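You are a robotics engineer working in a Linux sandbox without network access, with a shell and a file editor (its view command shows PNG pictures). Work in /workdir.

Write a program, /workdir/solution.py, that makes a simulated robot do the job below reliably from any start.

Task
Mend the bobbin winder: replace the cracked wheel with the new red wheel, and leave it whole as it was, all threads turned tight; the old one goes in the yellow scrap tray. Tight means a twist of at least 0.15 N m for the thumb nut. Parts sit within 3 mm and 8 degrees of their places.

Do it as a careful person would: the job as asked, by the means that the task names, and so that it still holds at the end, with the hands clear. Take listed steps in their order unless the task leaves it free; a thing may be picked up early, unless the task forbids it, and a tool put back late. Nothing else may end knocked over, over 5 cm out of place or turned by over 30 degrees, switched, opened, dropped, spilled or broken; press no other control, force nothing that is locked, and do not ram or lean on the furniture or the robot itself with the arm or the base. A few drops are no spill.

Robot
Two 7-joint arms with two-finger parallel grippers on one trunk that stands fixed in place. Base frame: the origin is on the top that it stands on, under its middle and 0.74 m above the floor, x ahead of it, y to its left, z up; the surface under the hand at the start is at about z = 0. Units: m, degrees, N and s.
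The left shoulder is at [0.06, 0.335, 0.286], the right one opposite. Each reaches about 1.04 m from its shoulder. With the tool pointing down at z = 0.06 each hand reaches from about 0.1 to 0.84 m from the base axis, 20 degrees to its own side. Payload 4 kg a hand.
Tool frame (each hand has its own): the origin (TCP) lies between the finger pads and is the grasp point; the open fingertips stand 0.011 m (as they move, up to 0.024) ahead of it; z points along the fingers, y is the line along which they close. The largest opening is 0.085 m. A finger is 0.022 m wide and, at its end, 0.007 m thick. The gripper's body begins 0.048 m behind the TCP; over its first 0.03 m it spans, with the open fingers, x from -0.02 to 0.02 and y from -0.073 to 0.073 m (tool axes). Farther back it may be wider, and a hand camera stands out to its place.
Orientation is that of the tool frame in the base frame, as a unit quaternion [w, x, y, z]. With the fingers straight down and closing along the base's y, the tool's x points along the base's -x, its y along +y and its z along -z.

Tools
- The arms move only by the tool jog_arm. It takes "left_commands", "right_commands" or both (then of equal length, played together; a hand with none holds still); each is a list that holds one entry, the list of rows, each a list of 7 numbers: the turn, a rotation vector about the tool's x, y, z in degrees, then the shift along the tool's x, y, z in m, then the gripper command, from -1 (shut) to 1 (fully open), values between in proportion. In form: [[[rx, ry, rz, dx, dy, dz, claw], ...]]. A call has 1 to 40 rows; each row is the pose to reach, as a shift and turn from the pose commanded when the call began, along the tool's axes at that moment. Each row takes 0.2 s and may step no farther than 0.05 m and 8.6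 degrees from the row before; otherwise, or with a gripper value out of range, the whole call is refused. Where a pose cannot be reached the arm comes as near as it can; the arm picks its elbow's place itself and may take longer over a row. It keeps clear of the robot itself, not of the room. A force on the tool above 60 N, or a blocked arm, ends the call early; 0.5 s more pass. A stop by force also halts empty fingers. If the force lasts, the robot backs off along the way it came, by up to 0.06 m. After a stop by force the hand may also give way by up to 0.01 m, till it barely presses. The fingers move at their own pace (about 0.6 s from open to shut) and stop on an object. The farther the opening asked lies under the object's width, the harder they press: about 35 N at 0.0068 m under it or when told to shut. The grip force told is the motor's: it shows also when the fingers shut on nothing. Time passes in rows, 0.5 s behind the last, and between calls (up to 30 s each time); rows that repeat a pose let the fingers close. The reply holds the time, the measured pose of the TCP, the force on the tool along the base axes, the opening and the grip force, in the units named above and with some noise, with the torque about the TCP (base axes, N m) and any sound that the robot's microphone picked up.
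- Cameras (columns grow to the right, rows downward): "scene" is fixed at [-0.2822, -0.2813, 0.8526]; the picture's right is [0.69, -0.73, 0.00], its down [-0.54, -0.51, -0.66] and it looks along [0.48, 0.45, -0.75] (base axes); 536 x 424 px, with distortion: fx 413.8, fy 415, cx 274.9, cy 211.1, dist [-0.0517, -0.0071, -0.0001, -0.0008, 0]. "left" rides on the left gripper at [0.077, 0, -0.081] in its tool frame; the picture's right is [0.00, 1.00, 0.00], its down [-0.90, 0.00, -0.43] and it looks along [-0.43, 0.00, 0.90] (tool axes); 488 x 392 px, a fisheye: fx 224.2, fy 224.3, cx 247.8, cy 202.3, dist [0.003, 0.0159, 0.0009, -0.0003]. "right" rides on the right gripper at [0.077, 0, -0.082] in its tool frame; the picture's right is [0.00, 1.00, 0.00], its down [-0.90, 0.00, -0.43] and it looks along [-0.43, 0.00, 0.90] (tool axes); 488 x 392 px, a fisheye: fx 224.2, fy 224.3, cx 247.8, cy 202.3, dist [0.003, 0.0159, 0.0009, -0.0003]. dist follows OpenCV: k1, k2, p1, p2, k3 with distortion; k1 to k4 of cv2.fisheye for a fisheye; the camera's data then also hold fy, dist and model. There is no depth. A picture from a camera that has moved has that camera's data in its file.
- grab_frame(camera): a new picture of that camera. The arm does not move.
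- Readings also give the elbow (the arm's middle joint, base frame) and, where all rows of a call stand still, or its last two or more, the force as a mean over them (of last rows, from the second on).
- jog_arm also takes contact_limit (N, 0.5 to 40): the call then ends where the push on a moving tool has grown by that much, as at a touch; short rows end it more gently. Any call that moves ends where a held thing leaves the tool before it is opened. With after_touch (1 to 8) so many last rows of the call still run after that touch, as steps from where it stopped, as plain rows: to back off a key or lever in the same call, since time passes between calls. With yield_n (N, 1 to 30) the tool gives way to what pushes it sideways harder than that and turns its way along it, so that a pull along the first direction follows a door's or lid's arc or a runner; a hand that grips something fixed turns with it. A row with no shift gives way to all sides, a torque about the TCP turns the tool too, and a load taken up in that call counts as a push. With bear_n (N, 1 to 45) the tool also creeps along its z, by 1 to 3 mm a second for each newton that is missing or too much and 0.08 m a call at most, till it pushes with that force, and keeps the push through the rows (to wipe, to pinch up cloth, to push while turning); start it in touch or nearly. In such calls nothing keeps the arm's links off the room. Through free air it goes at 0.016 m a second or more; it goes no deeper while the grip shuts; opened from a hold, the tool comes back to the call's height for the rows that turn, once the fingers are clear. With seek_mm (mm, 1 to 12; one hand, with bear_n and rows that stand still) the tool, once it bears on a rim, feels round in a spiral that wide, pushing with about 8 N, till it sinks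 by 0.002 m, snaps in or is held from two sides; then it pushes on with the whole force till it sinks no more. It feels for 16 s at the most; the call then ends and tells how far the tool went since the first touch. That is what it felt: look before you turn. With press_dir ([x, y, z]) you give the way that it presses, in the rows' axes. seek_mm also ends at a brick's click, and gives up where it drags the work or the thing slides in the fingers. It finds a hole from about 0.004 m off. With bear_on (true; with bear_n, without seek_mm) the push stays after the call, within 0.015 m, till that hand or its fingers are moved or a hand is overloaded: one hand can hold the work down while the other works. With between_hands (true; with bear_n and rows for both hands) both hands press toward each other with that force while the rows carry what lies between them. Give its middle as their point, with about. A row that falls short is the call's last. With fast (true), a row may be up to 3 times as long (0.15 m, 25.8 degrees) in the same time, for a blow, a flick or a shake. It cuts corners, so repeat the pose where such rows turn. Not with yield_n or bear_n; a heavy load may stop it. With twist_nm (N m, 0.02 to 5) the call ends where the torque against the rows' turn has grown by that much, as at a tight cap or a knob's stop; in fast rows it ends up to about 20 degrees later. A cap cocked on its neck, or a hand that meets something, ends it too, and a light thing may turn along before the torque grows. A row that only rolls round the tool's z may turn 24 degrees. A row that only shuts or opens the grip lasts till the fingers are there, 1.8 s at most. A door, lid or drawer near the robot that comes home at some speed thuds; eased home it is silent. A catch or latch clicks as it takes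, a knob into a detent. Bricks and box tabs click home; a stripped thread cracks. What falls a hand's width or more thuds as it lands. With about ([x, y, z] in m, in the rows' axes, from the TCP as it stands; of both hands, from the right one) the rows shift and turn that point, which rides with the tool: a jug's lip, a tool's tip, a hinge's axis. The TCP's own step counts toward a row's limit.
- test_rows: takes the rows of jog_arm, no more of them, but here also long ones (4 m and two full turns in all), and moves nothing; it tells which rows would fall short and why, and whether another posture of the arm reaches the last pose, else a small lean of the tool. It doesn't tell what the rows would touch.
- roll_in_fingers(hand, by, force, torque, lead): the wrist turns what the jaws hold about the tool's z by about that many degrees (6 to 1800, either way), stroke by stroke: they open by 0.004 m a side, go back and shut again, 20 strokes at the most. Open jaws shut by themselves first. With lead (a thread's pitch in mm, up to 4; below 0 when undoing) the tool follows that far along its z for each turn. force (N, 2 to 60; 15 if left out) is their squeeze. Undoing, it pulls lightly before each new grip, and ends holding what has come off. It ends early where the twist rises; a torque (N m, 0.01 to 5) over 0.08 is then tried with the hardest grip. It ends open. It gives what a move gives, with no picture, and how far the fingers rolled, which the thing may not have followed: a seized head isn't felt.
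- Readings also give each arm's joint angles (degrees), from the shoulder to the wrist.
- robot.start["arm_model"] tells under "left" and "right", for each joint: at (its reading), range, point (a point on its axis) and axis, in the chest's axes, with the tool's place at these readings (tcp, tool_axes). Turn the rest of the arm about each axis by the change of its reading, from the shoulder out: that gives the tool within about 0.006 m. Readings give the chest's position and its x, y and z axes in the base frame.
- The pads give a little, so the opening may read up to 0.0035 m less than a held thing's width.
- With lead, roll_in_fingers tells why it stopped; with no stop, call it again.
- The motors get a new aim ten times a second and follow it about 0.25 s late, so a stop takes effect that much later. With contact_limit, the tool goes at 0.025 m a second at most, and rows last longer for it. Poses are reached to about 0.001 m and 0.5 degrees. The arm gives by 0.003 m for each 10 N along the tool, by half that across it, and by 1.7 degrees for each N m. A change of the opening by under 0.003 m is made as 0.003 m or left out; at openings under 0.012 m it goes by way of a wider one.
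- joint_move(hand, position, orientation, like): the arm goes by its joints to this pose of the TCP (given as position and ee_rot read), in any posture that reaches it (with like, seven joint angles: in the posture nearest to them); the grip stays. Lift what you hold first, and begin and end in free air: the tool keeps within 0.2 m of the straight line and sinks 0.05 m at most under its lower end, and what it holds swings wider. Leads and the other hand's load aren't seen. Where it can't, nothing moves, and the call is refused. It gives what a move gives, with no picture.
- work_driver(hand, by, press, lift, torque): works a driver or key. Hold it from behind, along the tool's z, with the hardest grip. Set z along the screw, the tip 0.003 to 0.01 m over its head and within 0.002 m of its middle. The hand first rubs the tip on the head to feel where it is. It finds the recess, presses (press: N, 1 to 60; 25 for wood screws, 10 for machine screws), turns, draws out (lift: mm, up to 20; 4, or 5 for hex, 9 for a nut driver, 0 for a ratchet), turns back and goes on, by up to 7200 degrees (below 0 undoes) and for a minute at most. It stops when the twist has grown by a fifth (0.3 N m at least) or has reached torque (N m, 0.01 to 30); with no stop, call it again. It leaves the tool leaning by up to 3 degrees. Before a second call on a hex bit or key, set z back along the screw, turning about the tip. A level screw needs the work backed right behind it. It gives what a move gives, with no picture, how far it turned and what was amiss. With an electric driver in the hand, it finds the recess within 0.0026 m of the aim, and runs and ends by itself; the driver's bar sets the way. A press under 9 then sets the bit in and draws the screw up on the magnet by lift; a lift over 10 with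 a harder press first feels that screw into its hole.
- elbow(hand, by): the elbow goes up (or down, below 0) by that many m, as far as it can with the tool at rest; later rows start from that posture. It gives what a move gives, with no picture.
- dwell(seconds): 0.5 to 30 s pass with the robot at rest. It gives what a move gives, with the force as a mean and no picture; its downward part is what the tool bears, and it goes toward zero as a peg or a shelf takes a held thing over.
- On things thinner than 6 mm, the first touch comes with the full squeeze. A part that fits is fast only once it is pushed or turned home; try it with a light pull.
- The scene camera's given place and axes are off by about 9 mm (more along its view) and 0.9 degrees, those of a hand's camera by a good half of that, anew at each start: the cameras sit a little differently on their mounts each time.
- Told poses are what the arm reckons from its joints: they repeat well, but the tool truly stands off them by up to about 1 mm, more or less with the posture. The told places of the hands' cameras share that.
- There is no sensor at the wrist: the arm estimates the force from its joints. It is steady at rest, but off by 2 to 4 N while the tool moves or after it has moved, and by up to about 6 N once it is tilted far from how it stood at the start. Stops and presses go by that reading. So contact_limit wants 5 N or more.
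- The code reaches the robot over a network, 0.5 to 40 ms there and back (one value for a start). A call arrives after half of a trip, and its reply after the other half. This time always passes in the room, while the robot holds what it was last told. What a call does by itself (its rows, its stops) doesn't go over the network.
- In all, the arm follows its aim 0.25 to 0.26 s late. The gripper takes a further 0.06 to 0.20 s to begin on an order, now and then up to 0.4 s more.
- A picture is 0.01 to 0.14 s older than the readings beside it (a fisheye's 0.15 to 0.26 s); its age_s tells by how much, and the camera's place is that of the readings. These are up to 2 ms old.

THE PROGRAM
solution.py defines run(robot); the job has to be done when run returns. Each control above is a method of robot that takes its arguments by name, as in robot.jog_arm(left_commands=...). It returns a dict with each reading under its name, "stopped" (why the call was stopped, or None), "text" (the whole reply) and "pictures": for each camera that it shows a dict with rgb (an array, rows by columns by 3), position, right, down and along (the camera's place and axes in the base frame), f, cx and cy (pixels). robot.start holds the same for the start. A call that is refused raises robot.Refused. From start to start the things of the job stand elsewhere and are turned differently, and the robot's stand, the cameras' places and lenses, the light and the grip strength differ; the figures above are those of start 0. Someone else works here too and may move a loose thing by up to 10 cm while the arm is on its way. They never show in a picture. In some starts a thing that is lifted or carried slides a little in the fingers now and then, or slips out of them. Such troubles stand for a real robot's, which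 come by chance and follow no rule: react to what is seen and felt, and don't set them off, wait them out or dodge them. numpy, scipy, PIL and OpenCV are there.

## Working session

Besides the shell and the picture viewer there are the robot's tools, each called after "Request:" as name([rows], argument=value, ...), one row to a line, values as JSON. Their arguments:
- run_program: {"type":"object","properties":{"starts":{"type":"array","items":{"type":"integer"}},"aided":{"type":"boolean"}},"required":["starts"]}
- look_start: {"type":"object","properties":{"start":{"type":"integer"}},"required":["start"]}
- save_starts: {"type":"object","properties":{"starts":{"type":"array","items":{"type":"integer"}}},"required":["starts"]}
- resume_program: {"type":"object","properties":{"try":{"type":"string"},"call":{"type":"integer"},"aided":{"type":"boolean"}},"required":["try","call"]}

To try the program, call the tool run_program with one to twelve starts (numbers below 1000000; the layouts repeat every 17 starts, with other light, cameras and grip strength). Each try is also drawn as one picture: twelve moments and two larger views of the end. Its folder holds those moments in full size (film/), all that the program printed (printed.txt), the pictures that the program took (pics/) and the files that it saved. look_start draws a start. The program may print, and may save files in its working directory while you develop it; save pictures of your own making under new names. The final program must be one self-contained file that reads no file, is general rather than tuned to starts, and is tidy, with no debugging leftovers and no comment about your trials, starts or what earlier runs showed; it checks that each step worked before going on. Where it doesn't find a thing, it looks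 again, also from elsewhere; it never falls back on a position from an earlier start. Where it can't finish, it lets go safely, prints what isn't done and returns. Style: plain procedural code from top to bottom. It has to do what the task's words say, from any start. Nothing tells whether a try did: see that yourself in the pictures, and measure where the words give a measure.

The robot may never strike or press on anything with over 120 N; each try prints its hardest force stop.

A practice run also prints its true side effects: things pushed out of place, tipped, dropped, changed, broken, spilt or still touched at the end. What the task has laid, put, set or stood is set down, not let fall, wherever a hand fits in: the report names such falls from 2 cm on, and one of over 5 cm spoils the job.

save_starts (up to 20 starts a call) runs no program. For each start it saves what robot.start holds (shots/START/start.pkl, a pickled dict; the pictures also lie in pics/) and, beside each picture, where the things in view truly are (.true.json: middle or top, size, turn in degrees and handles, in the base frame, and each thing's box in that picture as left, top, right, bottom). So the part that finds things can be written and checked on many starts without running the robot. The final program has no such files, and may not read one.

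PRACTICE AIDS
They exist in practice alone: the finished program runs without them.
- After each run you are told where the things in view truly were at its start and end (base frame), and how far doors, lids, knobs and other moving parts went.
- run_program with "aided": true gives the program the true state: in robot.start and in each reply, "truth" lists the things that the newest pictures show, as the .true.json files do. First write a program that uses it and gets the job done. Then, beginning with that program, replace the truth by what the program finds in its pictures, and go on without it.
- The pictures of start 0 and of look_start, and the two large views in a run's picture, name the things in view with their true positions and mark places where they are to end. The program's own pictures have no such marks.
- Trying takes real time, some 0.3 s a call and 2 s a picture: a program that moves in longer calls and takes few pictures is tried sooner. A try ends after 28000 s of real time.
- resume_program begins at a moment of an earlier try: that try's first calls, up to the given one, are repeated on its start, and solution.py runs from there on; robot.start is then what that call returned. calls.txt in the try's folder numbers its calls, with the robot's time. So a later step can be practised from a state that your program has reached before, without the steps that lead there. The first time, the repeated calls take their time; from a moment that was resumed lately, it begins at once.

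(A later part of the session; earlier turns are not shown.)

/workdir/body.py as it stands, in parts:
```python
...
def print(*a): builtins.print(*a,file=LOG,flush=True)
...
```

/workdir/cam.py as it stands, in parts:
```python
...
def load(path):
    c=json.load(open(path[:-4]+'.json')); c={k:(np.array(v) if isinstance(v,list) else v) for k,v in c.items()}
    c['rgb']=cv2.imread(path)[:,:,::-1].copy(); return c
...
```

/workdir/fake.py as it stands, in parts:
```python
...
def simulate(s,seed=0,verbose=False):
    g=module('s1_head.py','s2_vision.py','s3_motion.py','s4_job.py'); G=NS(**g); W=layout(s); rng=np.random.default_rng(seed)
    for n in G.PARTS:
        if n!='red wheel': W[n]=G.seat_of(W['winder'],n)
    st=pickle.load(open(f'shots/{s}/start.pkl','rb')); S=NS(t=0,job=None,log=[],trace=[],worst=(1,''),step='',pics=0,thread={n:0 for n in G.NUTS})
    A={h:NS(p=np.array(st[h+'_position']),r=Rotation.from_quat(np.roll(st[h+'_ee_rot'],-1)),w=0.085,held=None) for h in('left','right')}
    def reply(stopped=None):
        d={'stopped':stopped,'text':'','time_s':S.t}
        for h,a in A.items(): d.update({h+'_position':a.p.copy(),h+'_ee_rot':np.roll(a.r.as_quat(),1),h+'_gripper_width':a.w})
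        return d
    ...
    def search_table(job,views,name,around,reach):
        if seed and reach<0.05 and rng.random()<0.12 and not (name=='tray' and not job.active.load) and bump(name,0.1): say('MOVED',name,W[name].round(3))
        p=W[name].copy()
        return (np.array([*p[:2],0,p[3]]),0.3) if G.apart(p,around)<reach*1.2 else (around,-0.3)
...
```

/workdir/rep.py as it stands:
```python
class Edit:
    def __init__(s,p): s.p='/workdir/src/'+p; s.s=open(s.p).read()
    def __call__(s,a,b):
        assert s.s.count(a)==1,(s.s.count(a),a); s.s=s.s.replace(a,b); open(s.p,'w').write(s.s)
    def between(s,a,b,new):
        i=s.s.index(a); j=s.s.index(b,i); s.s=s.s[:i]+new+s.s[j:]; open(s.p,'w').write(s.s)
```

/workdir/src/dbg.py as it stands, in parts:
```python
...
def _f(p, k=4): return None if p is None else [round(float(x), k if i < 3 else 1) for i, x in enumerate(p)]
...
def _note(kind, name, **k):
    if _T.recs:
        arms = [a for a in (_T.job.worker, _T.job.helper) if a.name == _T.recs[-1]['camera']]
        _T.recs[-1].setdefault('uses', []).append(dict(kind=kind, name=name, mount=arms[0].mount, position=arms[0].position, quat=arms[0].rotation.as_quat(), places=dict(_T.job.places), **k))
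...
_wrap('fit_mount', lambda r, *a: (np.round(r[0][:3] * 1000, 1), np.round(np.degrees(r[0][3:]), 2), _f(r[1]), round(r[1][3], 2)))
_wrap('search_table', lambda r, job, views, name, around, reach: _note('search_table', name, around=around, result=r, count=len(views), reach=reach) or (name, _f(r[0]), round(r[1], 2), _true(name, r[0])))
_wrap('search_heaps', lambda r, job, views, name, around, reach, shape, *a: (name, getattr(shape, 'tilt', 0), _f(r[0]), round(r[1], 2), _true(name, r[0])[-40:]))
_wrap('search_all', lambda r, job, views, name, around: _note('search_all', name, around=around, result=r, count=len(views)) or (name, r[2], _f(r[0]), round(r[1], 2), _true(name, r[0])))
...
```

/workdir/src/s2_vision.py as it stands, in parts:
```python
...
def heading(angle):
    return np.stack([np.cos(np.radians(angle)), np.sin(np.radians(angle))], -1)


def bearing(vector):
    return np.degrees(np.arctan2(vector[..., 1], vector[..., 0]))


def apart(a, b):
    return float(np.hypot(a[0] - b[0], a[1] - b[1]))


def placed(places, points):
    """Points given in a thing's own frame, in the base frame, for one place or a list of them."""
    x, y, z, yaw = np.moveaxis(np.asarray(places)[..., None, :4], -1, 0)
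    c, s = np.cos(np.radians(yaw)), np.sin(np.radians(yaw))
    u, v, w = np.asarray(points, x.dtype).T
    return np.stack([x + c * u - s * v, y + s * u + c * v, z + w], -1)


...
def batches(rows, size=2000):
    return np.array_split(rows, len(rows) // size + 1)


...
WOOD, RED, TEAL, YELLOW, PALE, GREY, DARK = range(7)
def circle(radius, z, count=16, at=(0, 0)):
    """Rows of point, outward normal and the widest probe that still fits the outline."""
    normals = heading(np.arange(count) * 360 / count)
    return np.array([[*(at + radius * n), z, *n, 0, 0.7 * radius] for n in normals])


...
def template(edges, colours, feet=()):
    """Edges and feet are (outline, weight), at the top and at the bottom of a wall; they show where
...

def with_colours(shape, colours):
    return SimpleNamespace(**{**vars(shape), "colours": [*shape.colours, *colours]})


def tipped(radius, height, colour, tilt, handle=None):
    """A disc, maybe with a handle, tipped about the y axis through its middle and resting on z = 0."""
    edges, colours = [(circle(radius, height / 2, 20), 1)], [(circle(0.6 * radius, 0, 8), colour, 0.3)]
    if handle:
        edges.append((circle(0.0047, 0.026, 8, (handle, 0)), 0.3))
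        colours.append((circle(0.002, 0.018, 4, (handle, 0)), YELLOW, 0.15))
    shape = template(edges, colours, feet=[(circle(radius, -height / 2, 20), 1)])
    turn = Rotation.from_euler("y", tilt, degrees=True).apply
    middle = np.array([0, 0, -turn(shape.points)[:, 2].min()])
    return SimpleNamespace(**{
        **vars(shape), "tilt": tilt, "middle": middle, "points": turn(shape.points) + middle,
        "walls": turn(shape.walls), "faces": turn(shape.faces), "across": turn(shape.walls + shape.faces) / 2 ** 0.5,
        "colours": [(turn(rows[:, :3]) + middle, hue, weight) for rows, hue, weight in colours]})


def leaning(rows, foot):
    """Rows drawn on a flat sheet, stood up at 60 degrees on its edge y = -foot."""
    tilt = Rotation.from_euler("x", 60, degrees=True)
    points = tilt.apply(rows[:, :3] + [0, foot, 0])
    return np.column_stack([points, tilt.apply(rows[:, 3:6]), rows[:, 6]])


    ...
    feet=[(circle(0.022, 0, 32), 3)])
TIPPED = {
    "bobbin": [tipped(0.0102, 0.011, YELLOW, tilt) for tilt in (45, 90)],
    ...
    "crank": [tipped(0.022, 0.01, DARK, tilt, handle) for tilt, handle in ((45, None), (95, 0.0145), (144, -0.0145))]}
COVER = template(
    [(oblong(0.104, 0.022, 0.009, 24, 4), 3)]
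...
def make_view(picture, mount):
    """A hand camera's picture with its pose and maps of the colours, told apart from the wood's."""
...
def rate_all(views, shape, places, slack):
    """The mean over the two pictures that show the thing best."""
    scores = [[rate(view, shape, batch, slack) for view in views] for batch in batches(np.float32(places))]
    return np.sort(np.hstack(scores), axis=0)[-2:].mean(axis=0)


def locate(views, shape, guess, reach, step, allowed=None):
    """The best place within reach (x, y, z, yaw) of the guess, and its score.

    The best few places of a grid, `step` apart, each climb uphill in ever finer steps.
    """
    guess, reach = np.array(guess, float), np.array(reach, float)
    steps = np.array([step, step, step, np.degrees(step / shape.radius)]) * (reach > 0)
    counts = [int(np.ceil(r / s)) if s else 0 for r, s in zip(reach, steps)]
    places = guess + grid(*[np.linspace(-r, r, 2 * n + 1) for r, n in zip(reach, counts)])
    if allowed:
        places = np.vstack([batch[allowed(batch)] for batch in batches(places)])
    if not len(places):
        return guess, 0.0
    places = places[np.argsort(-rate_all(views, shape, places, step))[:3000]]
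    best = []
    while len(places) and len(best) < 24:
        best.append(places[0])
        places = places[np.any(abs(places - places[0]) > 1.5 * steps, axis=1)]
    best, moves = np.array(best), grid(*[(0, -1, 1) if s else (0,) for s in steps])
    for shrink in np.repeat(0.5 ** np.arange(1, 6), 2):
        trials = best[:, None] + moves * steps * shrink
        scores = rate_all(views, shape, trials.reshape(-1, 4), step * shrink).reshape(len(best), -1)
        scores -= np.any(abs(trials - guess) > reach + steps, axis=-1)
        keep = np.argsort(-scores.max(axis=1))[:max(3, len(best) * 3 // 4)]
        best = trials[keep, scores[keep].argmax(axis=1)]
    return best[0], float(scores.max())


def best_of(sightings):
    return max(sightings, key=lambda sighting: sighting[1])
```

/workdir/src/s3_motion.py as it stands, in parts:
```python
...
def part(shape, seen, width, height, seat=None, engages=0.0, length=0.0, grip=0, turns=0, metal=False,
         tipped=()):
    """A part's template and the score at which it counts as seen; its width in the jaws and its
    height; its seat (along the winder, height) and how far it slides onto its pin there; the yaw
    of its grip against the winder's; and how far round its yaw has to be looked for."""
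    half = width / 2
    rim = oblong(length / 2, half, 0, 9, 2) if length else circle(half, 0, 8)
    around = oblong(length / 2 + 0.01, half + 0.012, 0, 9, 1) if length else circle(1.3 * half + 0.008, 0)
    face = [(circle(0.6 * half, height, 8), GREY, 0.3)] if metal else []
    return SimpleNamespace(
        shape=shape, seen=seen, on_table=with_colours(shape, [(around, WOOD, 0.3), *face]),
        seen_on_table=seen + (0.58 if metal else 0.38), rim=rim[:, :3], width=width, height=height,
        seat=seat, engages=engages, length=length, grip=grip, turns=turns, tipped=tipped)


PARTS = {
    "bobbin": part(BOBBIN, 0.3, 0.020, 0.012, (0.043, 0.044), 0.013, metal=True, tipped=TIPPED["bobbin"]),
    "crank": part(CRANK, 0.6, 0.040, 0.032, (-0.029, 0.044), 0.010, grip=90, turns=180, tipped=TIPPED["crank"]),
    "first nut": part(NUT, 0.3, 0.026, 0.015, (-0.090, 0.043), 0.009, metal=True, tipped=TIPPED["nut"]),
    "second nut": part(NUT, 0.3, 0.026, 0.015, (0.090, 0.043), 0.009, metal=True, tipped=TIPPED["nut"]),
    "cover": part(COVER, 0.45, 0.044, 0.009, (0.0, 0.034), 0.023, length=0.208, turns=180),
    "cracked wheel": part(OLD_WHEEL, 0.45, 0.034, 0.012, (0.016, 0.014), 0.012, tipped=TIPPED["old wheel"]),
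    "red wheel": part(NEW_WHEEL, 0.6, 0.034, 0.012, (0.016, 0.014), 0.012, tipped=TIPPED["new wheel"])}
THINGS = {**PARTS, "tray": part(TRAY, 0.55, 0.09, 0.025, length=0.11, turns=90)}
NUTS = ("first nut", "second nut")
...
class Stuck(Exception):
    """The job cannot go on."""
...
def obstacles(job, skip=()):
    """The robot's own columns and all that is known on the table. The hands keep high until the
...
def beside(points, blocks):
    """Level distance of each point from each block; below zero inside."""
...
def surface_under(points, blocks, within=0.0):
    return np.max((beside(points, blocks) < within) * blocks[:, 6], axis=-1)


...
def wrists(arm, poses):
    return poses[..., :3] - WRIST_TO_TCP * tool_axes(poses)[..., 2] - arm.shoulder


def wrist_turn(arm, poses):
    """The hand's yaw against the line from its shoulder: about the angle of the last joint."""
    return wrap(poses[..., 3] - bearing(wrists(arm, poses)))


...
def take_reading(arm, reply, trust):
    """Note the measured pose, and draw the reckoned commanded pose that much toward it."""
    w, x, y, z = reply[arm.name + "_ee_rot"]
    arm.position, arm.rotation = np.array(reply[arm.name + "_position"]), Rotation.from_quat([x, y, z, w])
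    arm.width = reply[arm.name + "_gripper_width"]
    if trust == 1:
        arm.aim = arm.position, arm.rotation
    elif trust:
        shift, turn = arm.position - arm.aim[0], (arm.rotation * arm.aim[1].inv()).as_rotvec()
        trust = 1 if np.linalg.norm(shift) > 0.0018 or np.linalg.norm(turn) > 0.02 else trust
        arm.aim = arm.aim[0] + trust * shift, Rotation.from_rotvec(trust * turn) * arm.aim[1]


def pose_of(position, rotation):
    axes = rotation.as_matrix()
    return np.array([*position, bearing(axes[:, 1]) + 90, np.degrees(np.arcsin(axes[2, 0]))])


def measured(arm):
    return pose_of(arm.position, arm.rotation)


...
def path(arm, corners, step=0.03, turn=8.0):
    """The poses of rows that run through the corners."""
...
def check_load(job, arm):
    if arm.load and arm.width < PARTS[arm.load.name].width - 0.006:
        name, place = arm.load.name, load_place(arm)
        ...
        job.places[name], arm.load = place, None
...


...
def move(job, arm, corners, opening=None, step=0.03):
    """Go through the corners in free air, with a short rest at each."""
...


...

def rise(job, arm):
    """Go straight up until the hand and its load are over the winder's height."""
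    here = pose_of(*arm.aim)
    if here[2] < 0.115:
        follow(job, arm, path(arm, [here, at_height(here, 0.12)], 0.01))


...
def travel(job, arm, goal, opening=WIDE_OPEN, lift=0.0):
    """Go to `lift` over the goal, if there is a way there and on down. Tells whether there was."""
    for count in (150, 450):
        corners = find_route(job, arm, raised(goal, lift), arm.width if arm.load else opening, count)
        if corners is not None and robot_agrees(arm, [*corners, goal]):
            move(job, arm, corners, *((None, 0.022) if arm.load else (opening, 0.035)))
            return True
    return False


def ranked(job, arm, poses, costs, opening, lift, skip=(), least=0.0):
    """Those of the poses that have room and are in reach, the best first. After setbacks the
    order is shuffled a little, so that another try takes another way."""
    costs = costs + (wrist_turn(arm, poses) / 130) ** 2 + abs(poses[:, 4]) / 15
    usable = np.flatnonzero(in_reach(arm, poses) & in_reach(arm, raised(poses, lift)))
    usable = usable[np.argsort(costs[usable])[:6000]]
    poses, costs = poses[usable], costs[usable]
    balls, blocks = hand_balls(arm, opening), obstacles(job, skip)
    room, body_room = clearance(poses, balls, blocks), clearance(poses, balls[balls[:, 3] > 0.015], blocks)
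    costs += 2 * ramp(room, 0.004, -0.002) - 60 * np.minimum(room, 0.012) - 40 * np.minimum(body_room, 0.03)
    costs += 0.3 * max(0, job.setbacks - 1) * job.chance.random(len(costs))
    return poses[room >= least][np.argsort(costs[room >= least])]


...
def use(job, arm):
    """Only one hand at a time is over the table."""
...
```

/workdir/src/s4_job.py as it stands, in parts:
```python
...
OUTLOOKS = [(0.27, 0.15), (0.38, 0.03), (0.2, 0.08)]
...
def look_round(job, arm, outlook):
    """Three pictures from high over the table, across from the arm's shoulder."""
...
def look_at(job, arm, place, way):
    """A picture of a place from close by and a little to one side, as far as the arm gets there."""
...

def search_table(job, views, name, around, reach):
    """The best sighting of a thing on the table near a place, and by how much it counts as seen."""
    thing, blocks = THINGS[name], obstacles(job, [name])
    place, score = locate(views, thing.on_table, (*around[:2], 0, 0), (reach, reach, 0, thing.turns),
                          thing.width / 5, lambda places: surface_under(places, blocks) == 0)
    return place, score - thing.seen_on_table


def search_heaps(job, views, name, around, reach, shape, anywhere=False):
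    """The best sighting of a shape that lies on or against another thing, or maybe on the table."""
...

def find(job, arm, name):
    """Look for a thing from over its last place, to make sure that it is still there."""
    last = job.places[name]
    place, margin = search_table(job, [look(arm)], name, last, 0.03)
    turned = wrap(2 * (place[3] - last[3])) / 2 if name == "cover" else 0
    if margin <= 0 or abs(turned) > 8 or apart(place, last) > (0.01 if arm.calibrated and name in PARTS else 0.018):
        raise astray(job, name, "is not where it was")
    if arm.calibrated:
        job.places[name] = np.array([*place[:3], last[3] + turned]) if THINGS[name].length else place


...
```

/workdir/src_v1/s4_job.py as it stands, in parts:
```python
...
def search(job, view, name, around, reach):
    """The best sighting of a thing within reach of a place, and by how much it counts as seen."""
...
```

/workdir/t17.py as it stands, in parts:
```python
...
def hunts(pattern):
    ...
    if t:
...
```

```bash
cd /workdir && cat > shw.sh <<'EOF'
#!/bin/bash
# shw.sh run fromcall tocall
awk -v a=$2 -v b=$3 '{ if (match($0,/#[0-9]+/)) n=substr($0,RSTART+1,RLENGTH-1)+0; if (n>=a && n<=b) print }' runs/$1/log.txt | sed -E 's/np\.float64\(([^)]*)\)/\1/g; s/(left|right) joints allow a turn about the tool.s z of: /J/; s/; the commanded pose[^J]*//; s/stopped in row/row/; s/the force on the tool changed by as much as was asked/touch/; s/\((left|right) hand\)//; s/\| (the (left|right) |hardest|stops so).*//' | cut -c1-${W:-190}
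EOF
chmod +x shw.sh; ./shw.sh 014_start40 499 546 | grep -v 'find_route\|  pic \|search_heaps\|search_table'
```

```text
 968.9   #500 l jog 9  [0.2971, -0.1972, 0.1599, 240.1, 0.2] w 0.0851 0.0 F [-1.6, -0.8, 0.2] el [0.39, 0.1, 0.43]  J[160.0, -260.0]
 968.9 approach left [0.2969, -0.1975, 0.16, 240.0, 0.0] 
 968.9 search_all ('crank', 144, [0.2831, -0.1822, 0.0, -122.6], 0.31, 'TRUE [0.277, -0.187] z[-0.022, 0.039] yaw 158.0 tilt 144 d=[6.1, 4.8]') cpu 9.9
 981.0   #503 l jog 6  [0.2851, -0.1799, 0.0916, 237.3, -24.0] w 0.0563 0.1 F [0.9, -0.1, 0.9] el [0.3, 0.01, 0.42]  J[160.0, -200.0]
 981.0 approach left [0.2846, -0.1798, 0.027, -122.6, -24.0] 
 982.1   #504 l jog 3  [0.2849, -0.1798, 0.052, 237.3, -23.9] w 0.0563 0.1 F [-1.3, -0.9, 0.1] el [0.31, 0.01, 0.4]  J[160.0, -200.0]
 984.1   #505 l jog 7 {'contact_limit': 8} [0.285, -0.1805, 0.0268, 237.3, -23.9] w 0.0563 0.1 F [-1.0, -1.3, 2.9] el [0.31, 0.01, 0.38]  J[160.0, -200.0]
 985.5   #506 l jog 1  [0.2851, -0.1806, 0.0271, 237.3, -23.9] w 0.0464 31.7 F [-1.3, -1.5, 3.0] el [0.31, 0.01, 0.38]  J[160.0, -200.0]
 986.4   #507 l jog 1  [0.2852, -0.1806, 0.027, 237.3, -23.9] w 0.056 0.0 F [-1.2, -1.6, 2.9] el [0.31, 0.01, 0.38]  J[160.0, -200.0]
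 986.4 !! Setback the crank was not between the fingers in close_on
 988.9   #508 l jog 10  [0.2844, -0.1801, 0.1206, 237.3, -23.8] w 0.056 0.0 F [0.7, -1.3, 0.5] el [0.29, 0.02, 0.45]  J[160.0, -210.0]
 993.3   #510 l jog 16  [0.2828, -0.1021, 0.1603, -30.2, 0.3] w 0.0851 0.0 F [-0.5, -0.3, 0.3] el [0.33, 0.19, 0.57]  J[260.0, -190.0]
 993.3 approach left [0.2831, -0.1022, 0.16, 330.0, 0.0] 
 995.8   #513 l jog 9  [0.2025, -0.0629, 0.16, -89.9, 0.0] w 0.0851 0.0 F [0.3, -1.5, 0.5] el [0.35, 0.2, 0.56]  J[220.0, -240.0]
 995.8 approach left [0.2031, -0.0622, 0.16, 270.0, 0.0] 
 999.1   #516 l jog 13  [0.2038, -0.2626, 0.16, 0.1, 0.0] w 0.0851 0.0 F [0.3, 0.8, 0.3] el [0.26, 0.04, 0.52]  J[280.0, -120.0]
 999.1 approach left [0.2031, -0.2622, 0.16, 0.0, 0.0] 
 999.1 search_all ('crank', 144, [0.2835, -0.1845, 0.0005, -123.5], 0.3, 'TRUE [0.278, -0.187] z[-0.022, 0.039] yaw 157.0 tilt 144 d=[5.5, 2.5]') cpu 8.8
1012.6   #519 l jog 18  [0.2852, -0.1825, 0.0918, 236.5, -24.1] w 0.056 0.0 F [-0.9, 0.0, 0.5] el [0.29, 0.01, 0.44]  J[160.0, -210.0]
1012.6 approach left [0.285, -0.1822, 0.0275, -123.5, -24.0] 
1013.7   #520 l jog 3  [0.2851, -0.1813, 0.0519, 236.5, -24.0] w 0.056 0.0 F [0.5, -2.0, 0.5] el [0.29, 0.01, 0.42]  J[160.0, -250.0]
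1015.6   #521 l jog 7 {'contact_limit': 8} [0.2848, -0.1827, 0.0273, 236.5, -24.0] w 0.056 0.1 F [-0.8, -2.3, 1.8] el [0.3, 0.0, 0.4]  J[160.0, -250.0]
1017.2   #522 l jog 1  [0.2847, -0.1828, 0.0276, 236.5, -24.0] w 0.0464 32.0 F [-0.8, -2.2, 1.9] el [0.3, 0.0, 0.4]  J[160.0, -250.0]
1018.1   #523 l jog 1  [0.2847, -0.1828, 0.0276, 236.5, -24.0] w 0.056 0.0 F [-0.8, -2.3, 1.8] el [0.3, 0.0, 0.4]  J[160.0, -250.0]
1018.1 !! Setback the crank was not between the fingers in close_on
1020.7   #524 l jog 10  [0.285, -0.1823, 0.1203, 236.5, -23.9] w 0.056 0.1 F [0.1, -0.1, -0.8] el [0.29, 0.02, 0.45]  J[150.0, -210.0]
1025.2   #526 l jog 18  [0.2433, -0.1045, 0.1602, -0.0, 0.1] w 0.0848 0.2 F [-1.5, -3.0, -0.4] el [0.29, 0.18, 0.61]  J[300.0, -150.0]
1025.2 approach left [0.2435, -0.1045, 0.16, 0.0, 0.0] 
1027.8   #529 l jog 9  [0.1638, -0.1449, 0.1595, -60.1, -0.1] w 0.0848 0.1 F [0.1, -0.9, 0.2] el [0.3, 0.12, 0.57]  J[250.0, -190.0]
1027.8 approach left [0.1635, -0.1445, 0.16, 300.0, 0.0] 
1030.5   #532 l jog 9  [0.3635, -0.1838, 0.1595, 239.9, 0.0] w 0.0848 0.0 F [-2.0, 0.4, 0.1] el [0.38, 0.13, 0.47]  J[150.0, -260.0]
1030.5 approach left [0.3635, -0.1845, 0.16, 240.0, 0.0] 
1030.5 search_all ('crank', 144, [0.2843, -0.1852, 0.0, -117.1], 0.3, 'TRUE [0.279, -0.188] z[-0.022, 0.039] yaw 157.0 tilt 144 d=[5.3, 2.8]') cpu 9.2
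1041.7   #535 l jog 5  [0.2865, -0.1809, 0.0904, 243.0, -16.1] w 0.056 0.1 F [0.5, -1.6, 0.8] el [0.32, 0.04, 0.45]  J[160.0, -250.0]
1041.7 approach left [0.2864, -0.181, 0.0269, -117.1, -16.0] 
1042.8   #536 l jog 3  [0.2859, -0.1813, 0.0518, 243.0, -16.1] w 0.056 0.1 F [-1.2, -0.3, 1.9] el [0.33, 0.04, 0.43]  J[160.0, -250.0]
1044.7   #537 l jog 7 {'contact_limit': 8} [0.2862, -0.1816, 0.0272, 243.0, -16.1] w 0.056 0.0 F [0.6, -1.5, 1.6] el [0.33, 0.03, 0.41]  J[160.0, -250.0]
1046.2   #538 l jog 1  [0.2862, -0.1815, 0.0272, 243.0, -16.1] w 0.0419 31.2 F [0.4, -1.7, 1.5] el [0.33, 0.03, 0.41]  J[160.0, -250.0]
1046.2 hold crank [ 8.3  0.  13.7] pitch -16.0 -> 62 askew
1047.9   #539 l jog 6 {'contact_limit': 16} [0.2859, -0.1817, 0.0403, 243.0, -16.1] w 0.0419 31.0 F [-0.6, -0.9, -2.1] el [0.33, 0.04, 0.42]  J[160.0, -250.0]
1049.4   #540 l jog 5  [0.2867, -0.1818, 0.0874, 243.0, -16.1] w 0.0419 31.1 F [-1.1, -0.3, -0.5] el [0.32, 0.04, 0.44]  J[160.0, -250.0]
1058.6   #542 l jog 38  [-0.0364, -0.2563, 0.0599, -44.9, 62.0] w 0.0419 31.3 F [-3.0, -0.7, 0.2] el [0.01, -0.07, 0.4]  J[0.0, -30.0]
1058.6 approach left [-0.0361, -0.2558, -0.0009, -45.0, 62.0] 
1062.5   #543 l jog 35 {'contact_limit': 6} [-0.0352, -0.257, 0.0235, -44.7, 61.9] w 0.0419 31.5 F [-1.6, -2.0, 1.8] el [0.01, -0.08, 0.38] STOP row 17 : touchJ[10.0, -30.0]
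1063.4   #544 l jog 1  [-0.0364, -0.2557, 0.0236, -44.7, 61.9] w 0.0544 0.1 F [-1.2, -1.6, 1.5] el [0.01, -0.08, 0.38]  J[10.0, -30.0]
1064.5   #545 l jog 3  [-0.0367, -0.2546, 0.0496, -44.7, 61.9] w 0.0544 0.0 F [-2.5, -0.8, -1.9] el [0.01, -0.07, 0.4]  J[0.0, -30.0]
```

```bash
cd /workdir && python3 - <<'EOF'
from rep import Edit
e=Edit('s2_vision.py')
e.between('def tipped(','def leaning(','''def tipped(radius, height, colour, tilt, edges=(), feet=()):
    """A disc, maybe with further outlines, tipped about the y axis through its middle onto z = 0."""
    shape = template([(circle(radius, height / 2, 20), 1), *edges], [], [(circle(radius, -height / 2, 20), 1), *feet])
    turn = Rotation.from_euler("y", tilt, degrees=True).apply
    middle = np.array([0, 0, -turn(shape.points)[:, 2].min()])
    colours = [(turn(circle(0.6 * radius, 0, 8)[:, :3]) + middle, colour, 0.3),
               (circle(1.3 * radius + 0.008, 0), WOOD, 0.2)]
    return SimpleNamespace(**{
        **vars(shape), "tilt": tilt, "points": turn(shape.points) + middle, "colours": colours,
        "walls": turn(shape.walls), "faces": turn(shape.faces), "across": turn(shape.walls + shape.faces) / 2 ** 0.5})


''')
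e.between('TIPPED = {','COVER = template(','''COLLAR = template([(circle(0.008, 0.0145), 1)], [])
BOBBIN_TIPPED = [tipped(0.0102, 0.011, RED, 90)]
NUT_TIPPED = [tipped(0.013, 0.0105, GREY, 90, feet=[(circle(0.008, -0.0092), 1)])]
OLD_WHEEL_TIPPED = [tipped(0.017, 0.012, DARK, 90)]
NEW_WHEEL_TIPPED = [tipped(0.017, 0.012, RED, 90)]
CRANK_TIPPED = [tipped(0.022, 0.01, DARK, tilt, edges=[(circle(0.0047, 0.026, 8, (x, 0)), 0.3)])
                for tilt, x in ((95, 0.0145), (144, -0.0145))]
''')
e('''def locate(views, shape, guess, reach, step, allowed=None):
    """The best place within reach (x, y, z, yaw) of the guess, and its score.
''','''def locate(views, shape, guess, reach, step, allowed=lambda places: np.full(len(places), True)):
    """The best allowed place within reach (x, y, z, yaw) of the guess, and its score.
''')
e('''    if allowed:
        places = np.vstack([batch[allowed(batch)] for batch in batches(places)])
''','''    places = np.vstack([batch[allowed(batch)] for batch in batches(places)])
''')
e('''        scores -= np.any(abs(trials - guess) > reach + steps, axis=-1)
''','''        scores -= np.any(abs(trials - guess) > reach + steps, axis=-1)
        scores -= ~allowed(trials.reshape(-1, 4)).reshape(scores.shape)
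''')
e=Edit('s3_motion.py')
for a,b in (('TIPPED["bobbin"]','BOBBIN_TIPPED'),('TIPPED["crank"]','CRANK_TIPPED'),('TIPPED["old wheel"]','OLD_WHEEL_TIPPED'),('TIPPED["new wheel"]','NEW_WHEEL_TIPPED')): e(a,b)
e.s=e.s.replace('TIPPED["nut"]','NUT_TIPPED')
e('''    arm.width = reply[arm.name + "_gripper_width"]
''','''    arm.width, arm.elbow = reply[arm.name + "_gripper_width"], np.array(reply[arm.name + "_elbow"])
''')
e('''def rise(job, arm):''','''def raise_elbow(job, arm):
    """The elbow creeps sideways as the wrist turns, toward whatever stands beside the bench."""
    sideways = heading(bearing(wrists(arm, measured(arm))) + 90)
    if abs((arm.elbow - arm.shoulder)[:2] @ sideways) > 0.06:
        take_reading(arm, arm.robot.elbow(hand=arm.name, by=0.3), 0.4)
        check_load(job, arm)


def rise(job, arm):''')
e('''            move(job, arm, corners, *((None, 0.022) if arm.load else (opening, 0.035)))
''','''            for corner in path(arm, [pose_of(*arm.aim), *corners], np.inf, 25 if arm.load and arm.load.askew else 65):
                move(job, arm, [corner], *((None, 0.022) if arm.load else (opening, 0.035)))
                raise_elbow(job, arm)
''')
e('''    costs = costs + (wrist_turn(arm, poses) / 130) ** 2 + abs(poses[:, 4]) / 15
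''','''    turns = wrist_turn(arm, poses)
    costs = costs + (turns / 130) ** 2 + abs(poses[:, 4]) / 15 * (1 + 0.5 * np.sin(np.radians(turns)) ** 2)
''')
EOF
cat > t21.py <<'EOF'
import os; os.environ["OMP_NUM_THREADS"]=os.environ["OPENBLAS_NUM_THREADS"]="1"
from t17 import *
part=int(sys.argv[2]); seen=set(); k=0
for run,xs,u,t in hunts(sys.argv[1]):
    name=u['name']; key=(run,name,t and t['tilt'],t and tuple(np.round(t['centre'][:2],2)),tuple(np.round(u['around'][:2],1)))
    if key in seen or name=='tray': continue
    seen.add(key); k+=1
    if k%2!=part: continue
    V=[make_view(x['pic'],u['mount']) for x in xs]; job=NS(places=u['places']); thing=THINGS[name]
    S=[('table',*search_table(job,V,name,u['around'],0.13))]
    p,s=search_heaps(job,V,name,u['around'],0.13,thing.shape); S.append(('heap',p,s-thing.seen-0.08))
    for sh in thing.tipped: S.append((str(sh.tilt),*search_heaps(job,V,name,u['around'],0.13,sh,True)))
    print(run[9:],xs[-1]['call'],name[-5:],'T',t and (t['tilt'],t['foot_top_z'][0],'far'*(apart(t['centre'],u['around'])>0.13)),' | '.join('%s %.2f e%s'%(n,s,t and '%.0f'%(1000*apart(p,t['centre']))) for n,p,s in S),flush=True)
EOF
(python3 t21.py '014*' 0 > v/a.txt &  python3 t21.py '014*' 1 > v/b.txt; wait); cat v/a.txt v/b.txt | sort -k3,3 -k5,5 | cut -c1-130
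```

```text
34 109 crank T (0, 0.0, '') table 0.33 e2 | heap -0.02 e102 | 95 0.93 e119 | 144 0.87 e1
35 459 crank T (0, -0.74, 'far') table -0.25 e394 | heap -0.07 e383 | 95 0.87 e395 | 144 0.84 e359
35 475 crank T (0, -0.74, 'far') table -0.29 e357 | heap -0.24 e390 | 95 0.85 e399 | 144 0.62 e257
35 495 crank T (0, -0.74, 'far') table -0.30 e335 | heap -0.21 e393 | 95 0.83 e405 | 144 0.77 e550
35 590 crank T (0, -0.74, 'far') table -0.16 e557 | heap -0.68 e700 | 95 0.80 e561 | 144 0.86 e574
35 607 crank T (0, -0.74, 'far') table -0.23 e638 | heap -0.68 e574 | 95 0.86 e655 | 144 0.82 e581
36 603 crank T (0, 0.0, 'far') table -0.40 e184 | heap -0.29 e185 | 95 0.70 e174 | 144 0.69 e58
36 700 crank T (0, 0.0, '') table 0.14 e1 | heap -0.14 e147 | 95 0.79 e6 | 144 0.83 e3
39 169 crank T (0, 0.0, '') table 0.33 e1 | heap -0.09 e101 | 95 0.88 e86 | 144 0.93 e3
40 554 crank T (0, 0.0, '') table 0.35 e1 | heap -0.22 e162 | 95 0.89 e5 | 144 0.97 e2
42 419 crank T (0, 0.0, '') table 0.41 e1 | heap -0.08 e32 | 95 0.91 e6 | 144 0.98 e5
44 233 crank T (0, 0.0, '') table 0.35 e2 | heap 0.05 e182 | 95 0.88 e182 | 144 0.92 e163
45 258 crank T (0, 0.0, '') table 0.37 e1 | heap -0.07 e93 | 95 0.89 e4 | 144 0.99 e4
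45 294 crank T (0, 0.0, '') table 0.34 e1 | heap -0.14 e128 | 95 0.85 e5 | 144 0.94 e2
45 408 crank T (0, 0.0, '') table 0.30 e2 | heap -0.12 e22 | 95 0.81 e1 | 144 0.90 e3
45 476 crank T (0, 0.0, '') table 0.34 e2 | heap -0.10 e27 | 95 0.85 e3 | 144 0.95 e3
40 501 crank T (144, -0.022, '') table 0.20 e6 | heap 0.07 e9 | 95 0.95 e4 | 144 1.09 e7
40 517 crank T (144, -0.022, '') table 0.20 e4 | heap 0.08 e8 | 95 0.95 e5 | 144 1.12 e6
42 305 crank T None table 0.39 eNone | heap 0.04 eNone | 95 0.92 eNone | 144 0.94 eNone
35 160 obbin T (0, 0.0, '') table 0.42 e2 | heap 0.25 e164 | 90 0.86 e164
36 154 obbin T (0, 0.0, '') table 0.42 e1 | heap 0.25 e152 | 90 0.88 e145
36 555 obbin T (0, 0.0, '') table 0.42 e1 | heap 0.30 e55 | 90 0.81 e42
36 573 obbin T (0, 0.0, '') table 0.35 e1 | heap 0.19 e87 | 90 0.84 e80
42 213 obbin T (0, 0.0, '') table 0.38 e0 | heap 0.36 e0 | 90 0.87 e141
45 109 obbin T (0, 0.0, '') table 0.43 e2 | heap 0.14 e54 | 90 0.80 e1
49 108 obbin T (0, 0.043, '') table -0.12 e25 | heap 0.25 e1 | 90 0.77 e149
49 129 obbin T (0, 0.0, '') table 0.45 e1 | heap 0.12 e106 | 90 0.70 e2
49 159 obbin T (0, 0.0, '') table 0.37 e1 | heap 0.13 e71 | 90 0.71 e1
49 547 obbin T (0, 0.0, 'far') table 0.30 e2 | heap 0.12 e193 | 90 0.75 e249
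50 111 obbin T (0, 0.0, '') table 0.38 e2 | heap 0.19 e108 | 90 0.77 e101
40 213 obbin T (180, 0.0, '') table 0.42 e1 | heap 0.10 e86 | 90 0.80 e1
42 243 obbin T (180, 0.0, '') table 0.43 e1 | heap 0.25 e152 | 90 0.88 e147
42 389 obbin T (180, 0.0, '') table 0.42 e1 | heap 0.21 e150 | 90 0.82 e147
44 264 obbin T (180, 0.0, '') table 0.46 e1 | heap 0.18 e86 | 90 0.81 e1
44 356 obbin T (180, 0.0, '') table 0.48 e2 | heap 0.25 e161 | 90 0.87 e153
35 289 obbin T (90, -0.003, '') table 0.09 e150 | heap 0.15 e149 | 90 1.06 e1
35 305 obbin T (90, -0.003, 'far') table 0.05 e152 | heap 0.16 e212 | 90 0.96 e1
35 353 obbin T (90, -0.003, 'far') table 0.05 e161 | heap 0.15 e153 | 90 0.78 e241
40 258 obbin T (90, -0.004, '') table -0.09 e2 | heap 0.15 e127 | 90 0.97 e2
40 278 obbin T (90, -0.004, '') table 0.01 e186 | heap 0.23 e129 | 90 1.01 e3
35 321 obbin T None table 0.04 eNone | heap 0.11 eNone | 90 0.78 eNone
35 337 obbin T None table -0.01 eNone | heap 0.18 eNone | 90 0.93 eNone
35 191 t nut T (0, 0.0, '') table 0.46 e1 | heap 0.12 e158 | 90 1.04 e1
35 228 t nut T (180, 0.0, '') table 0.39 e2 | heap 0.15 e54 | 90 1.02 e2
35 706 t nut T (180, 0.0, '') table 0.08 e62 | heap 0.35 e130 | 90 1.10 e134
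35 727 t nut T None table 0.35 eNone | heap 0.20 eNone | 90 1.11 eNone
35 743 t nut T None table 0.41 eNone | heap 0.24 eNone | 90 1.07 eNone
35 808 t nut T (0, 0.0, '') table 0.46 e0 | heap 0.23 e74 | 90 1.08 e77
35 939 t nut T (180, 0.0, '') table 0.41 e1 | heap 0.18 e99 | 90 1.02 e2
36 201 t nut T (90, -0.003, '') table 0.05 e2 | heap 0.19 e116 | 90 1.02 e109
36 217 t nut T (90, -0.003, '') table 0.12 e132 | heap 0.27 e119 | 90 1.06 e115
40 455 t nut T (0, 0.0, '') table 0.46 e2 | heap -0.07 e145 | 90 1.06 e4
42 171 t nut T (0, 0.0, '') table 0.39 e1 | heap 0.26 e166 | 90 1.09 e169
42 453 t nut T (0, 0.0, '') table 0.41 e1 | heap 0.14 e138 | 90 1.01 e1
42 98 t nut T (0, 0.0, '') table 0.41 e1 | heap 0.19 e78 | 90 1.03 e1
44 109 t nut T (180, 0.0, '') table 0.32 e1 | heap 0.29 e1 | 90 1.00 e2
44 171 t nut T (180, 0.0, '') table 0.37 e2 | heap 0.10 e133 | 90 1.02 e2
44 202 t nut T (180, 0.0, '') table 0.30 e2 | heap 0.10 e140 | 90 1.01 e1
45 555 t nut T (180, 0.0, '') table 0.39 e1 | heap 0.10 e185 | 90 1.06 e2
49 220 t nut T (180, 0.0, '') table 0.33 e1 | heap 0.14 e161 | 90 0.98 e2
49 360 t nut T (180, 0.0, '') table 0.31 e1 | heap 0.26 e1 | 90 1.07 e98
49 376 t nut T (180, 0.0, '') table 0.22 e1 | heap 0.20 e0 | 90 1.01 e99
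34 140 wheel T (0, 0.0, '') table 0.63 e2 | heap -0.20 e116 | 90 0.81 e9
35 109 wheel T (0, 0.043, '') table -0.24 e31 | heap 0.66 e1 | 90 0.77 e5
35 130 wheel T (0, 0.0, '') table 0.65 e1 | heap -0.26 e100 | 90 0.82 e6
35 258 wheel T (0, 0.0, '') table 0.55 e1 | heap 0.66 e1 | 90 0.78 e12
35 681 wheel T (0, 0.0, '') table 0.66 e1 | heap -0.22 e91 | 90 0.80 e6
35 875 wheel T (0, 0.0, '') table 0.64 e1 | heap -0.21 e137 | 90 0.82 e6
36 111 wheel T (0, 0.0, '') table 0.58 e1 | heap -0.19 e192 | 90 0.80 e6
36 374 wheel T (0, 0.0, '') table 0.43 e1 | heap 0.56 e1 | 90 0.74 e7
36 395 wheel T (0, 0.0, '') table 0.55 e2 | heap -0.21 e130 | 90 0.77 e10
36 426 wheel T (0, 0.043, '') table -0.38 e29 | heap 0.60 e0 | 90 0.72 e6
36 478 wheel T (0, 0.0, '') table 0.53 e0 | heap 0.57 e1 | 90 0.79 e11
36 783 wheel T (0, 0.0, '') table 0.56 e1 | heap -0.18 e172 | 90 0.76 e6
38 32 wheel T (0, 0.0, '') table 0.57 e1 | heap -0.24 e77 | 90 0.74 e5
39 109 wheel T (0, 0.0, '') table 0.62 e1 | heap -0.18 e157 | 90 0.78 e6
40 130 wheel T (0, 0.0, '') table 0.58 e1 | heap -0.20 e146 | 90 0.76 e6
40 146 wheel T (0, 0.0, '') table 0.59 e0 | heap -0.04 e7 | 90 0.81 e11
40 181 wheel T (0, 0.0, '') table 0.60 e1 | heap -0.22 e158 | 90 0.81 e7
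44 326 wheel T (0, 0.0, '') table 0.63 e1 | heap -0.22 e258 | 90 0.84 e9
49 311 wheel T (0, 0.0, '') table 0.57 e1 | heap -0.27 e27 | 90 0.80 e14
49 330 wheel T (0, 0.0, '') table 0.59 e2 | heap -0.21 e120 | 90 0.76 e5
36 746 wheel T (126, -0.006, '') table 0.28 e1 | heap -0.21 e149 | 90 0.93 e7
36 530 wheel T (180, 0.0, '') table 0.53 e1 | heap 0.59 e1 | 90 0.72 e13
42 128 wheel T (180, 0.0, '') table 0.61 e2 | heap -0.00 e25 | 90 0.84 e13
44 295 wheel T (180, 0.0, 'far') table 0.64 e1 | heap 0.47 e3 | 90 0.89 e8
49 190 wheel T (180, 0.0, '') table 0.58 e1 | heap 0.13 e12 | 90 0.78 e7
49 250 wheel T (180, 0.0, '') table 0.61 e2 | heap -0.23 e117 | 90 0.85 e10
49 281 wheel T (180, 0.0, '') table 0.61 e1 | heap -0.19 e136 | 90 0.78 e7
49 592 wheel T (180, 0.0, '') table 0.59 e1 | heap -0.18 e154 | 90 0.82 e12
35 660 wheel T (41, -0.002, '') table 0.26 e1 | heap 0.43 e1 | 90 0.87 e14
40 109 wheel T (41, 0.038, '') table -0.34 e30 | heap 0.42 e2 | 90 0.81 e6
35 841 wheel T (90, -0.006, '') table -0.08 e4 | heap -0.14 e12 | 90 1.14 e1
36 762 wheel T (90, -0.006, '') table 0.09 e3 | heap -0.21 e150 | 90 1.08 e1
42 274 wheel T None table 0.51 eNone | heap 0.60 eNone | 90 0.77 eNone
42 359 wheel T None table 0.60 eNone | heap -0.26 eNone | 90 0.78 eNone
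44 140 wheel T None table 0.65 eNone | heap -0.26 eNone | 90 0.83 eNone
```

```bash
cd /workdir && python3 - <<'EOF'
from rep import Edit
e=Edit('s4_job.py')
e.between('def search_table(','def find(job','''def search_table(job, views, name, around, reach, tipped=None):
    """The best sighting of a thing on the table near a place, and by how much it counts as seen."""
    thing, blocks = THINGS[name], obstacles(job, [name])
    shape = tipped or thing.on_table
    place, score = locate(views, shape, (*around[:2], 0, 0), (reach, reach, 0, 180 if tipped else thing.turns),
                          thing.width / 5, lambda places: beside(places, blocks).min(axis=1) > 0.3 * thing.width)
    return place, score - shape.seen


def search_heaps(job, views, name, around, reach):
    """Likewise for a part that lies on or against another thing, without taking that for it."""
    thing, blocks = PARTS[name], obstacles(job, [name, "leaflet"])
    blocks = blocks[(blocks[:, 6] < 0.1) & (beside(around, blocks) < 1.5 * reach + thing.shape.radius)]
    blocks = np.vstack([blocks, [9, 9, 0, 0, 0, 0, 0]])
    others = [place[:2] for other, place in job.places.items() if other not in (name, "winder", "cover", "tray")]

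    def supported(places):
        points = placed(places, np.vstack([0.5 * thing.rim, thing.rim]))
        lowest = surface_under(points[:, :len(thing.rim)], blocks).min(axis=1)
        highest = surface_under(points, blocks, 0.011).max(axis=1)
        return ((highest > 0) & (places[:, 2] > lowest - 0.004) & (places[:, 2] < highest + 0.004)
                & (cdist(places[:, :2], others).min(axis=1) > 0.008))

    place, score = locate(views, thing.on_heap, (*around[:2], 0.03, 0), (reach, reach, 0.03, thing.turns),
                          thing.width / 5, supported)
    place[2] = max(0, place[2])
    return place, score - thing.on_heap.seen


def search_all(job, views, name, around):
    """The best sighting of a thing however it lies: its place, its margin and its tilt."""
    sightings = [(*search_table(job, views, name, around, 0.15), 0)]
    sightings += [(*search_table(job, views, name, around, 0.15, shape), shape.tilt) for shape in THINGS[name].tipped]
    if name in PARTS:
        sightings.append((*search_heaps(job, views, name, around, 0.13), 0))
    place, margin, tilt = best_of(sightings)
    upside_down = name in NUTS and not tilt and rate_all(views, COLLAR, place[None], 0)[0] > 0.21
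    return place, margin, 180 if upside_down else tilt


def hunt(job, name):
    """Look for a thing from all round its last place, then from high over the whole table. The
    more setbacks there have been, the better a sighting has to be to end the search."""
    if not job.active.load:
        use(job, job.worker)
    arm, last = job.active, job.places[name]
    best = last, -1.0, 0
    for outlook in (None, None, *OUTLOOKS):
        around = search_table(job, look_round(job, arm, outlook), name, last, 0.45)[0] if outlook else last
        views = [look_at(job, arm, around, way) for way in job.chance.uniform(0, 120) + np.array([0, 120, 240])]
        best = best_of([best, search_all(job, views, name, around)])
        if best[1] > min(0.2, 0.08 + 0.03 * job.setbacks):
            break
    if best[1] < -0.1:
        raise Stuck(f"the {name} was not found")
    job.places[name], _, job.tilts[name] = best


''')
e=Edit('s3_motion.py')
e('''        shape=shape, seen=seen, on_table=with_colours(shape, [(around, WOOD, 0.3), *face]),
        seen_on_table=seen + (0.58 if metal else 0.38), rim=rim[:, :3], width=width, height=height,
''','''        shape=shape, seen=seen, on_heap=with_colours(shape, face, seen + 0.1 + 0.25 * metal),
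        on_table=with_colours(shape, [(around, WOOD, 0.3), *face], seen + 0.38 + 0.2 * metal),
        rim=rim[:, :3], width=width, height=height,
''')
e=Edit('s2_vision.py')
e('''def with_colours(shape, colours):
    return SimpleNamespace(**{**vars(shape), "colours": [*shape.colours, *colours]})''','''def with_colours(shape, colours, seen):
    return SimpleNamespace(**{**vars(shape), "colours": [*shape.colours, *colours], "seen": seen})''')
e('def tipped(radius, height, colour, tilt, edges=(), feet=()):','def tipped(radius, height, colour, tilt, edges=(), feet=(), seen=0.8):')
e('''**vars(shape), "tilt": tilt, "points"''','''**vars(shape), "tilt": tilt, "seen": seen, "points"''')
s=open('src/dbg.py').read()
s=s.replace("lambda r, job, views, name, around, reach: _note('search_table', name, around=around, result=r, count=len(views), reach=reach) or (name, _f(r[0])","lambda r, job, views, name, around, reach, tipped=None: _note('search_table', name, around=around, result=r, count=len(views), reach=reach) or (name, getattr(tipped, 'tilt', 0), _f(r[0])")
s=s.replace("lambda r, job, views, name, around, reach, shape, *a: (name, getattr(shape, 'tilt', 0), _f","lambda r, job, views, name, around, reach: (name, _f")
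open('src/dbg.py','w').write(s)
s=open('t21.py').read()
s=s.replace("p,s=search_heaps(job,V,name,u['around'],0.13,thing.shape); S.append(('heap',p,s-thing.seen-0.08))","S.append(('heap',*search_heaps(job,V,name,u['around'],0.13)))").replace("*search_heaps(job,V,name,u['around'],0.13,sh,True)","*search_table(job,V,name,u['around'],0.15,sh)").replace("u['around'],0.13))]","u['around'],0.15))]").replace("name=='tray'","name=='tray' or name[-5:] not in sys.argv[3]")
open('t21.py','w').write(s)
EOF
(python3 t21.py '014*' 0 't nut,obbin,crank' > v/a.txt &  python3 t21.py '014*' 1 't nut,obbin,crank'  > v/b.txt; wait); cat v/a.txt v/b.txt | sort -k3,3 -k5,6 | cut -c1-130
```

```text
35 459 crank T (0, -0.74, 'far') table -0.30 e342 | heap -0.09 e383 | 95 -0.16 e492 | 144 -0.18 e396
35 475 crank T (0, -0.74, 'far') table -0.29 e356 | heap -0.26 e390 | 95 -0.15 e505 | 144 -0.21 e511
35 495 crank T (0, -0.74, 'far') table -0.30 e336 | heap -0.23 e393 | 95 -0.19 e339 | 144 -0.19 e540
35 590 crank T (0, -0.74, 'far') table -0.15 e557 | heap -0.70 e700 | 95 0.03 e493 | 144 0.06 e574
35 607 crank T (0, -0.74, 'far') table -0.24 e669 | heap -0.70 e574 | 95 0.06 e655 | 144 -0.04 e656
34 109 crank T (0, 0.0, '') table 0.33 e2 | heap -0.04 e102 | 95 0.01 e2 | 144 0.02 e3
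36 603 crank T (0, 0.0, 'far') table -0.22 e15 | heap -0.31 e185 | 95 0.05 e14 | 144 -0.00 e15
36 700 crank T (0, 0.0, '') table 0.14 e1 | heap -0.16 e147 | 95 -0.01 e6 | 144 -0.01 e4
39 169 crank T (0, 0.0, '') table 0.33 e1 | heap -0.11 e101 | 95 0.05 e2 | 144 0.07 e5
40 554 crank T (0, 0.0, '') table 0.35 e1 | heap -0.24 e162 | 95 0.09 e5 | 144 0.12 e2
42 419 crank T (0, 0.0, '') table 0.41 e1 | heap -0.10 e32 | 95 0.09 e6 | 144 0.15 e2
44 233 crank T (0, 0.0, '') table 0.35 e3 | heap 0.03 e182 | 95 0.02 e200 | 144 0.06 e4
45 258 crank T (0, 0.0, '') table 0.37 e2 | heap -0.09 e93 | 95 0.09 e6 | 144 0.15 e4
45 294 crank T (0, 0.0, '') table 0.34 e1 | heap -0.21 e89 | 95 0.04 e5 | 144 0.13 e2
45 408 crank T (0, 0.0, '') table 0.30 e2 | heap -0.14 e22 | 95 0.01 e1 | 144 0.07 e3
45 476 crank T (0, 0.0, '') table 0.34 e2 | heap -0.12 e27 | 95 0.05 e6 | 144 0.11 e2
40 501 crank T (144, -0.022, '') table 0.20 e6 | heap 0.05 e9 | 95 0.14 e4 | 144 0.26 e6
40 517 crank T (144, -0.022, '') table 0.20 e4 | heap 0.06 e8 | 95 0.15 e4 | 144 0.32 e6
42 305 crank T None table 0.39 eNone | heap 0.02 eNone | 95 0.11 eNone | 144 0.11 eNone
35 160 obbin T (0, 0.0, '') table 0.42 e2 | heap 0.22 e165 | 90 -0.07 e2
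36 154 obbin T (0, 0.0, '') table 0.42 e1 | heap 0.25 e148 | 90 -0.09 e1
36 555 obbin T (0, 0.0, '') table 0.42 e1 | heap 0.20 e48 | 90 -0.10 e3
36 573 obbin T (0, 0.0, '') table 0.35 e1 | heap 0.22 e87 | 90 -0.09 e0
42 213 obbin T (0, 0.0, '') table 0.38 e0 | heap 0.39 e0 | 90 -0.06 e2
45 109 obbin T (0, 0.0, '') table 0.43 e2 | heap 0.13 e93 | 90 -0.00 e2
49 129 obbin T (0, 0.0, '') table 0.45 e1 | heap 0.12 e123 | 90 -0.10 e2
49 159 obbin T (0, 0.0, '') table 0.37 e1 | heap 0.06 e73 | 90 -0.09 e1
49 547 obbin T (0, 0.0, 'far') table 0.30 e2 | heap 0.13 e207 | 90 -0.11 e8
50 111 obbin T (0, 0.0, '') table 0.38 e1 | heap 0.26 e109 | 90 -0.05 e1
49 108 obbin T (0, 0.043, '') table -0.17 e27 | heap 0.28 e1 | 90 -0.21 e160
40 213 obbin T (180, 0.0, '') table 0.42 e1 | heap 0.12 e85 | 90 -0.01 e1
42 243 obbin T (180, 0.0, '') table 0.43 e1 | heap 0.27 e151 | 90 -0.02 e1
42 389 obbin T (180, 0.0, '') table 0.42 e1 | heap 0.22 e150 | 90 -0.05 e2
44 264 obbin T (180, 0.0, '') table 0.46 e1 | heap 0.13 e83 | 90 0.01 e1
44 356 obbin T (180, 0.0, '') table 0.48 e2 | heap 0.25 e150 | 90 -0.04 e3
35 289 obbin T (90, -0.003, '') table -0.05 e2 | heap 0.18 e149 | 90 0.25 e2
35 305 obbin T (90, -0.003, 'far') table -0.06 e1 | heap 0.14 e155 | 90 0.15 e2
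35 353 obbin T (90, -0.003, 'far') table -0.13 e7 | heap 0.16 e156 | 90 0.09 e0
40 258 obbin T (90, -0.004, '') table -0.09 e2 | heap 0.13 e123 | 90 0.17 e2
40 278 obbin T (90, -0.004, '') table -0.11 e2 | heap 0.14 e183 | 90 0.20 e4
35 321 obbin T None table -0.16 eNone | heap 0.15 eNone | 90 -0.25 eNone
35 337 obbin T None table -0.08 eNone | heap 0.11 eNone | 90 0.13 eNone
35 191 t nut T (0, 0.0, '') table 0.46 e1 | heap 0.15 e158 | 90 0.23 e0
35 808 t nut T (0, 0.0, '') table 0.46 e0 | heap 0.28 e75 | 90 0.19 e2
40 455 t nut T (0, 0.0, '') table 0.46 e2 | heap -0.25 e157 | 90 0.24 e3
42 171 t nut T (0, 0.0, '') table 0.39 e1 | heap 0.23 e165 | 90 0.20 e0
42 453 t nut T (0, 0.0, '') table 0.41 e1 | heap 0.10 e138 | 90 0.22 e1
42 98 t nut T (0, 0.0, '') table 0.41 e1 | heap 0.11 e85 | 90 0.22 e1
35 228 t nut T (180, 0.0, '') table 0.39 e2 | heap 0.17 e53 | 90 0.22 e1
35 706 t nut T (180, 0.0, '') table -0.17 e62 | heap 0.38 e130 | 90 -0.13 e51
35 939 t nut T (180, 0.0, '') table 0.41 e1 | heap 0.20 e99 | 90 0.22 e3
44 109 t nut T (180, 0.0, '') table 0.32 e1 | heap 0.32 e1 | 90 0.20 e2
44 171 t nut T (180, 0.0, '') table 0.37 e2 | heap 0.06 e137 | 90 0.21 e2
44 202 t nut T (180, 0.0, '') table 0.30 e1 | heap 0.10 e161 | 90 0.18 e1
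45 555 t nut T (180, 0.0, '') table 0.39 e1 | heap 0.11 e55 | 90 0.25 e2
49 220 t nut T (180, 0.0, '') table 0.33 e1 | heap 0.08 e93 | 90 0.17 e3
49 360 t nut T (180, 0.0, '') table 0.31 e1 | heap 0.29 e1 | 90 0.15 e1
49 376 t nut T (180, 0.0, '') table 0.22 e1 | heap 0.23 e0 | 90 0.12 e2
36 201 t nut T (90, -0.003, '') table 0.05 e2 | heap 0.19 e112 | 90 0.15 e2
36 217 t nut T (90, -0.003, '') table 0.01 e2 | heap 0.12 e134 | 90 0.10 e1
35 727 t nut T None table 0.35 eNone | heap 0.19 eNone | 90 0.20 eNone
35 743 t nut T None table 0.41 eNone | heap 0.13 eNone | 90 0.25 eNone
```

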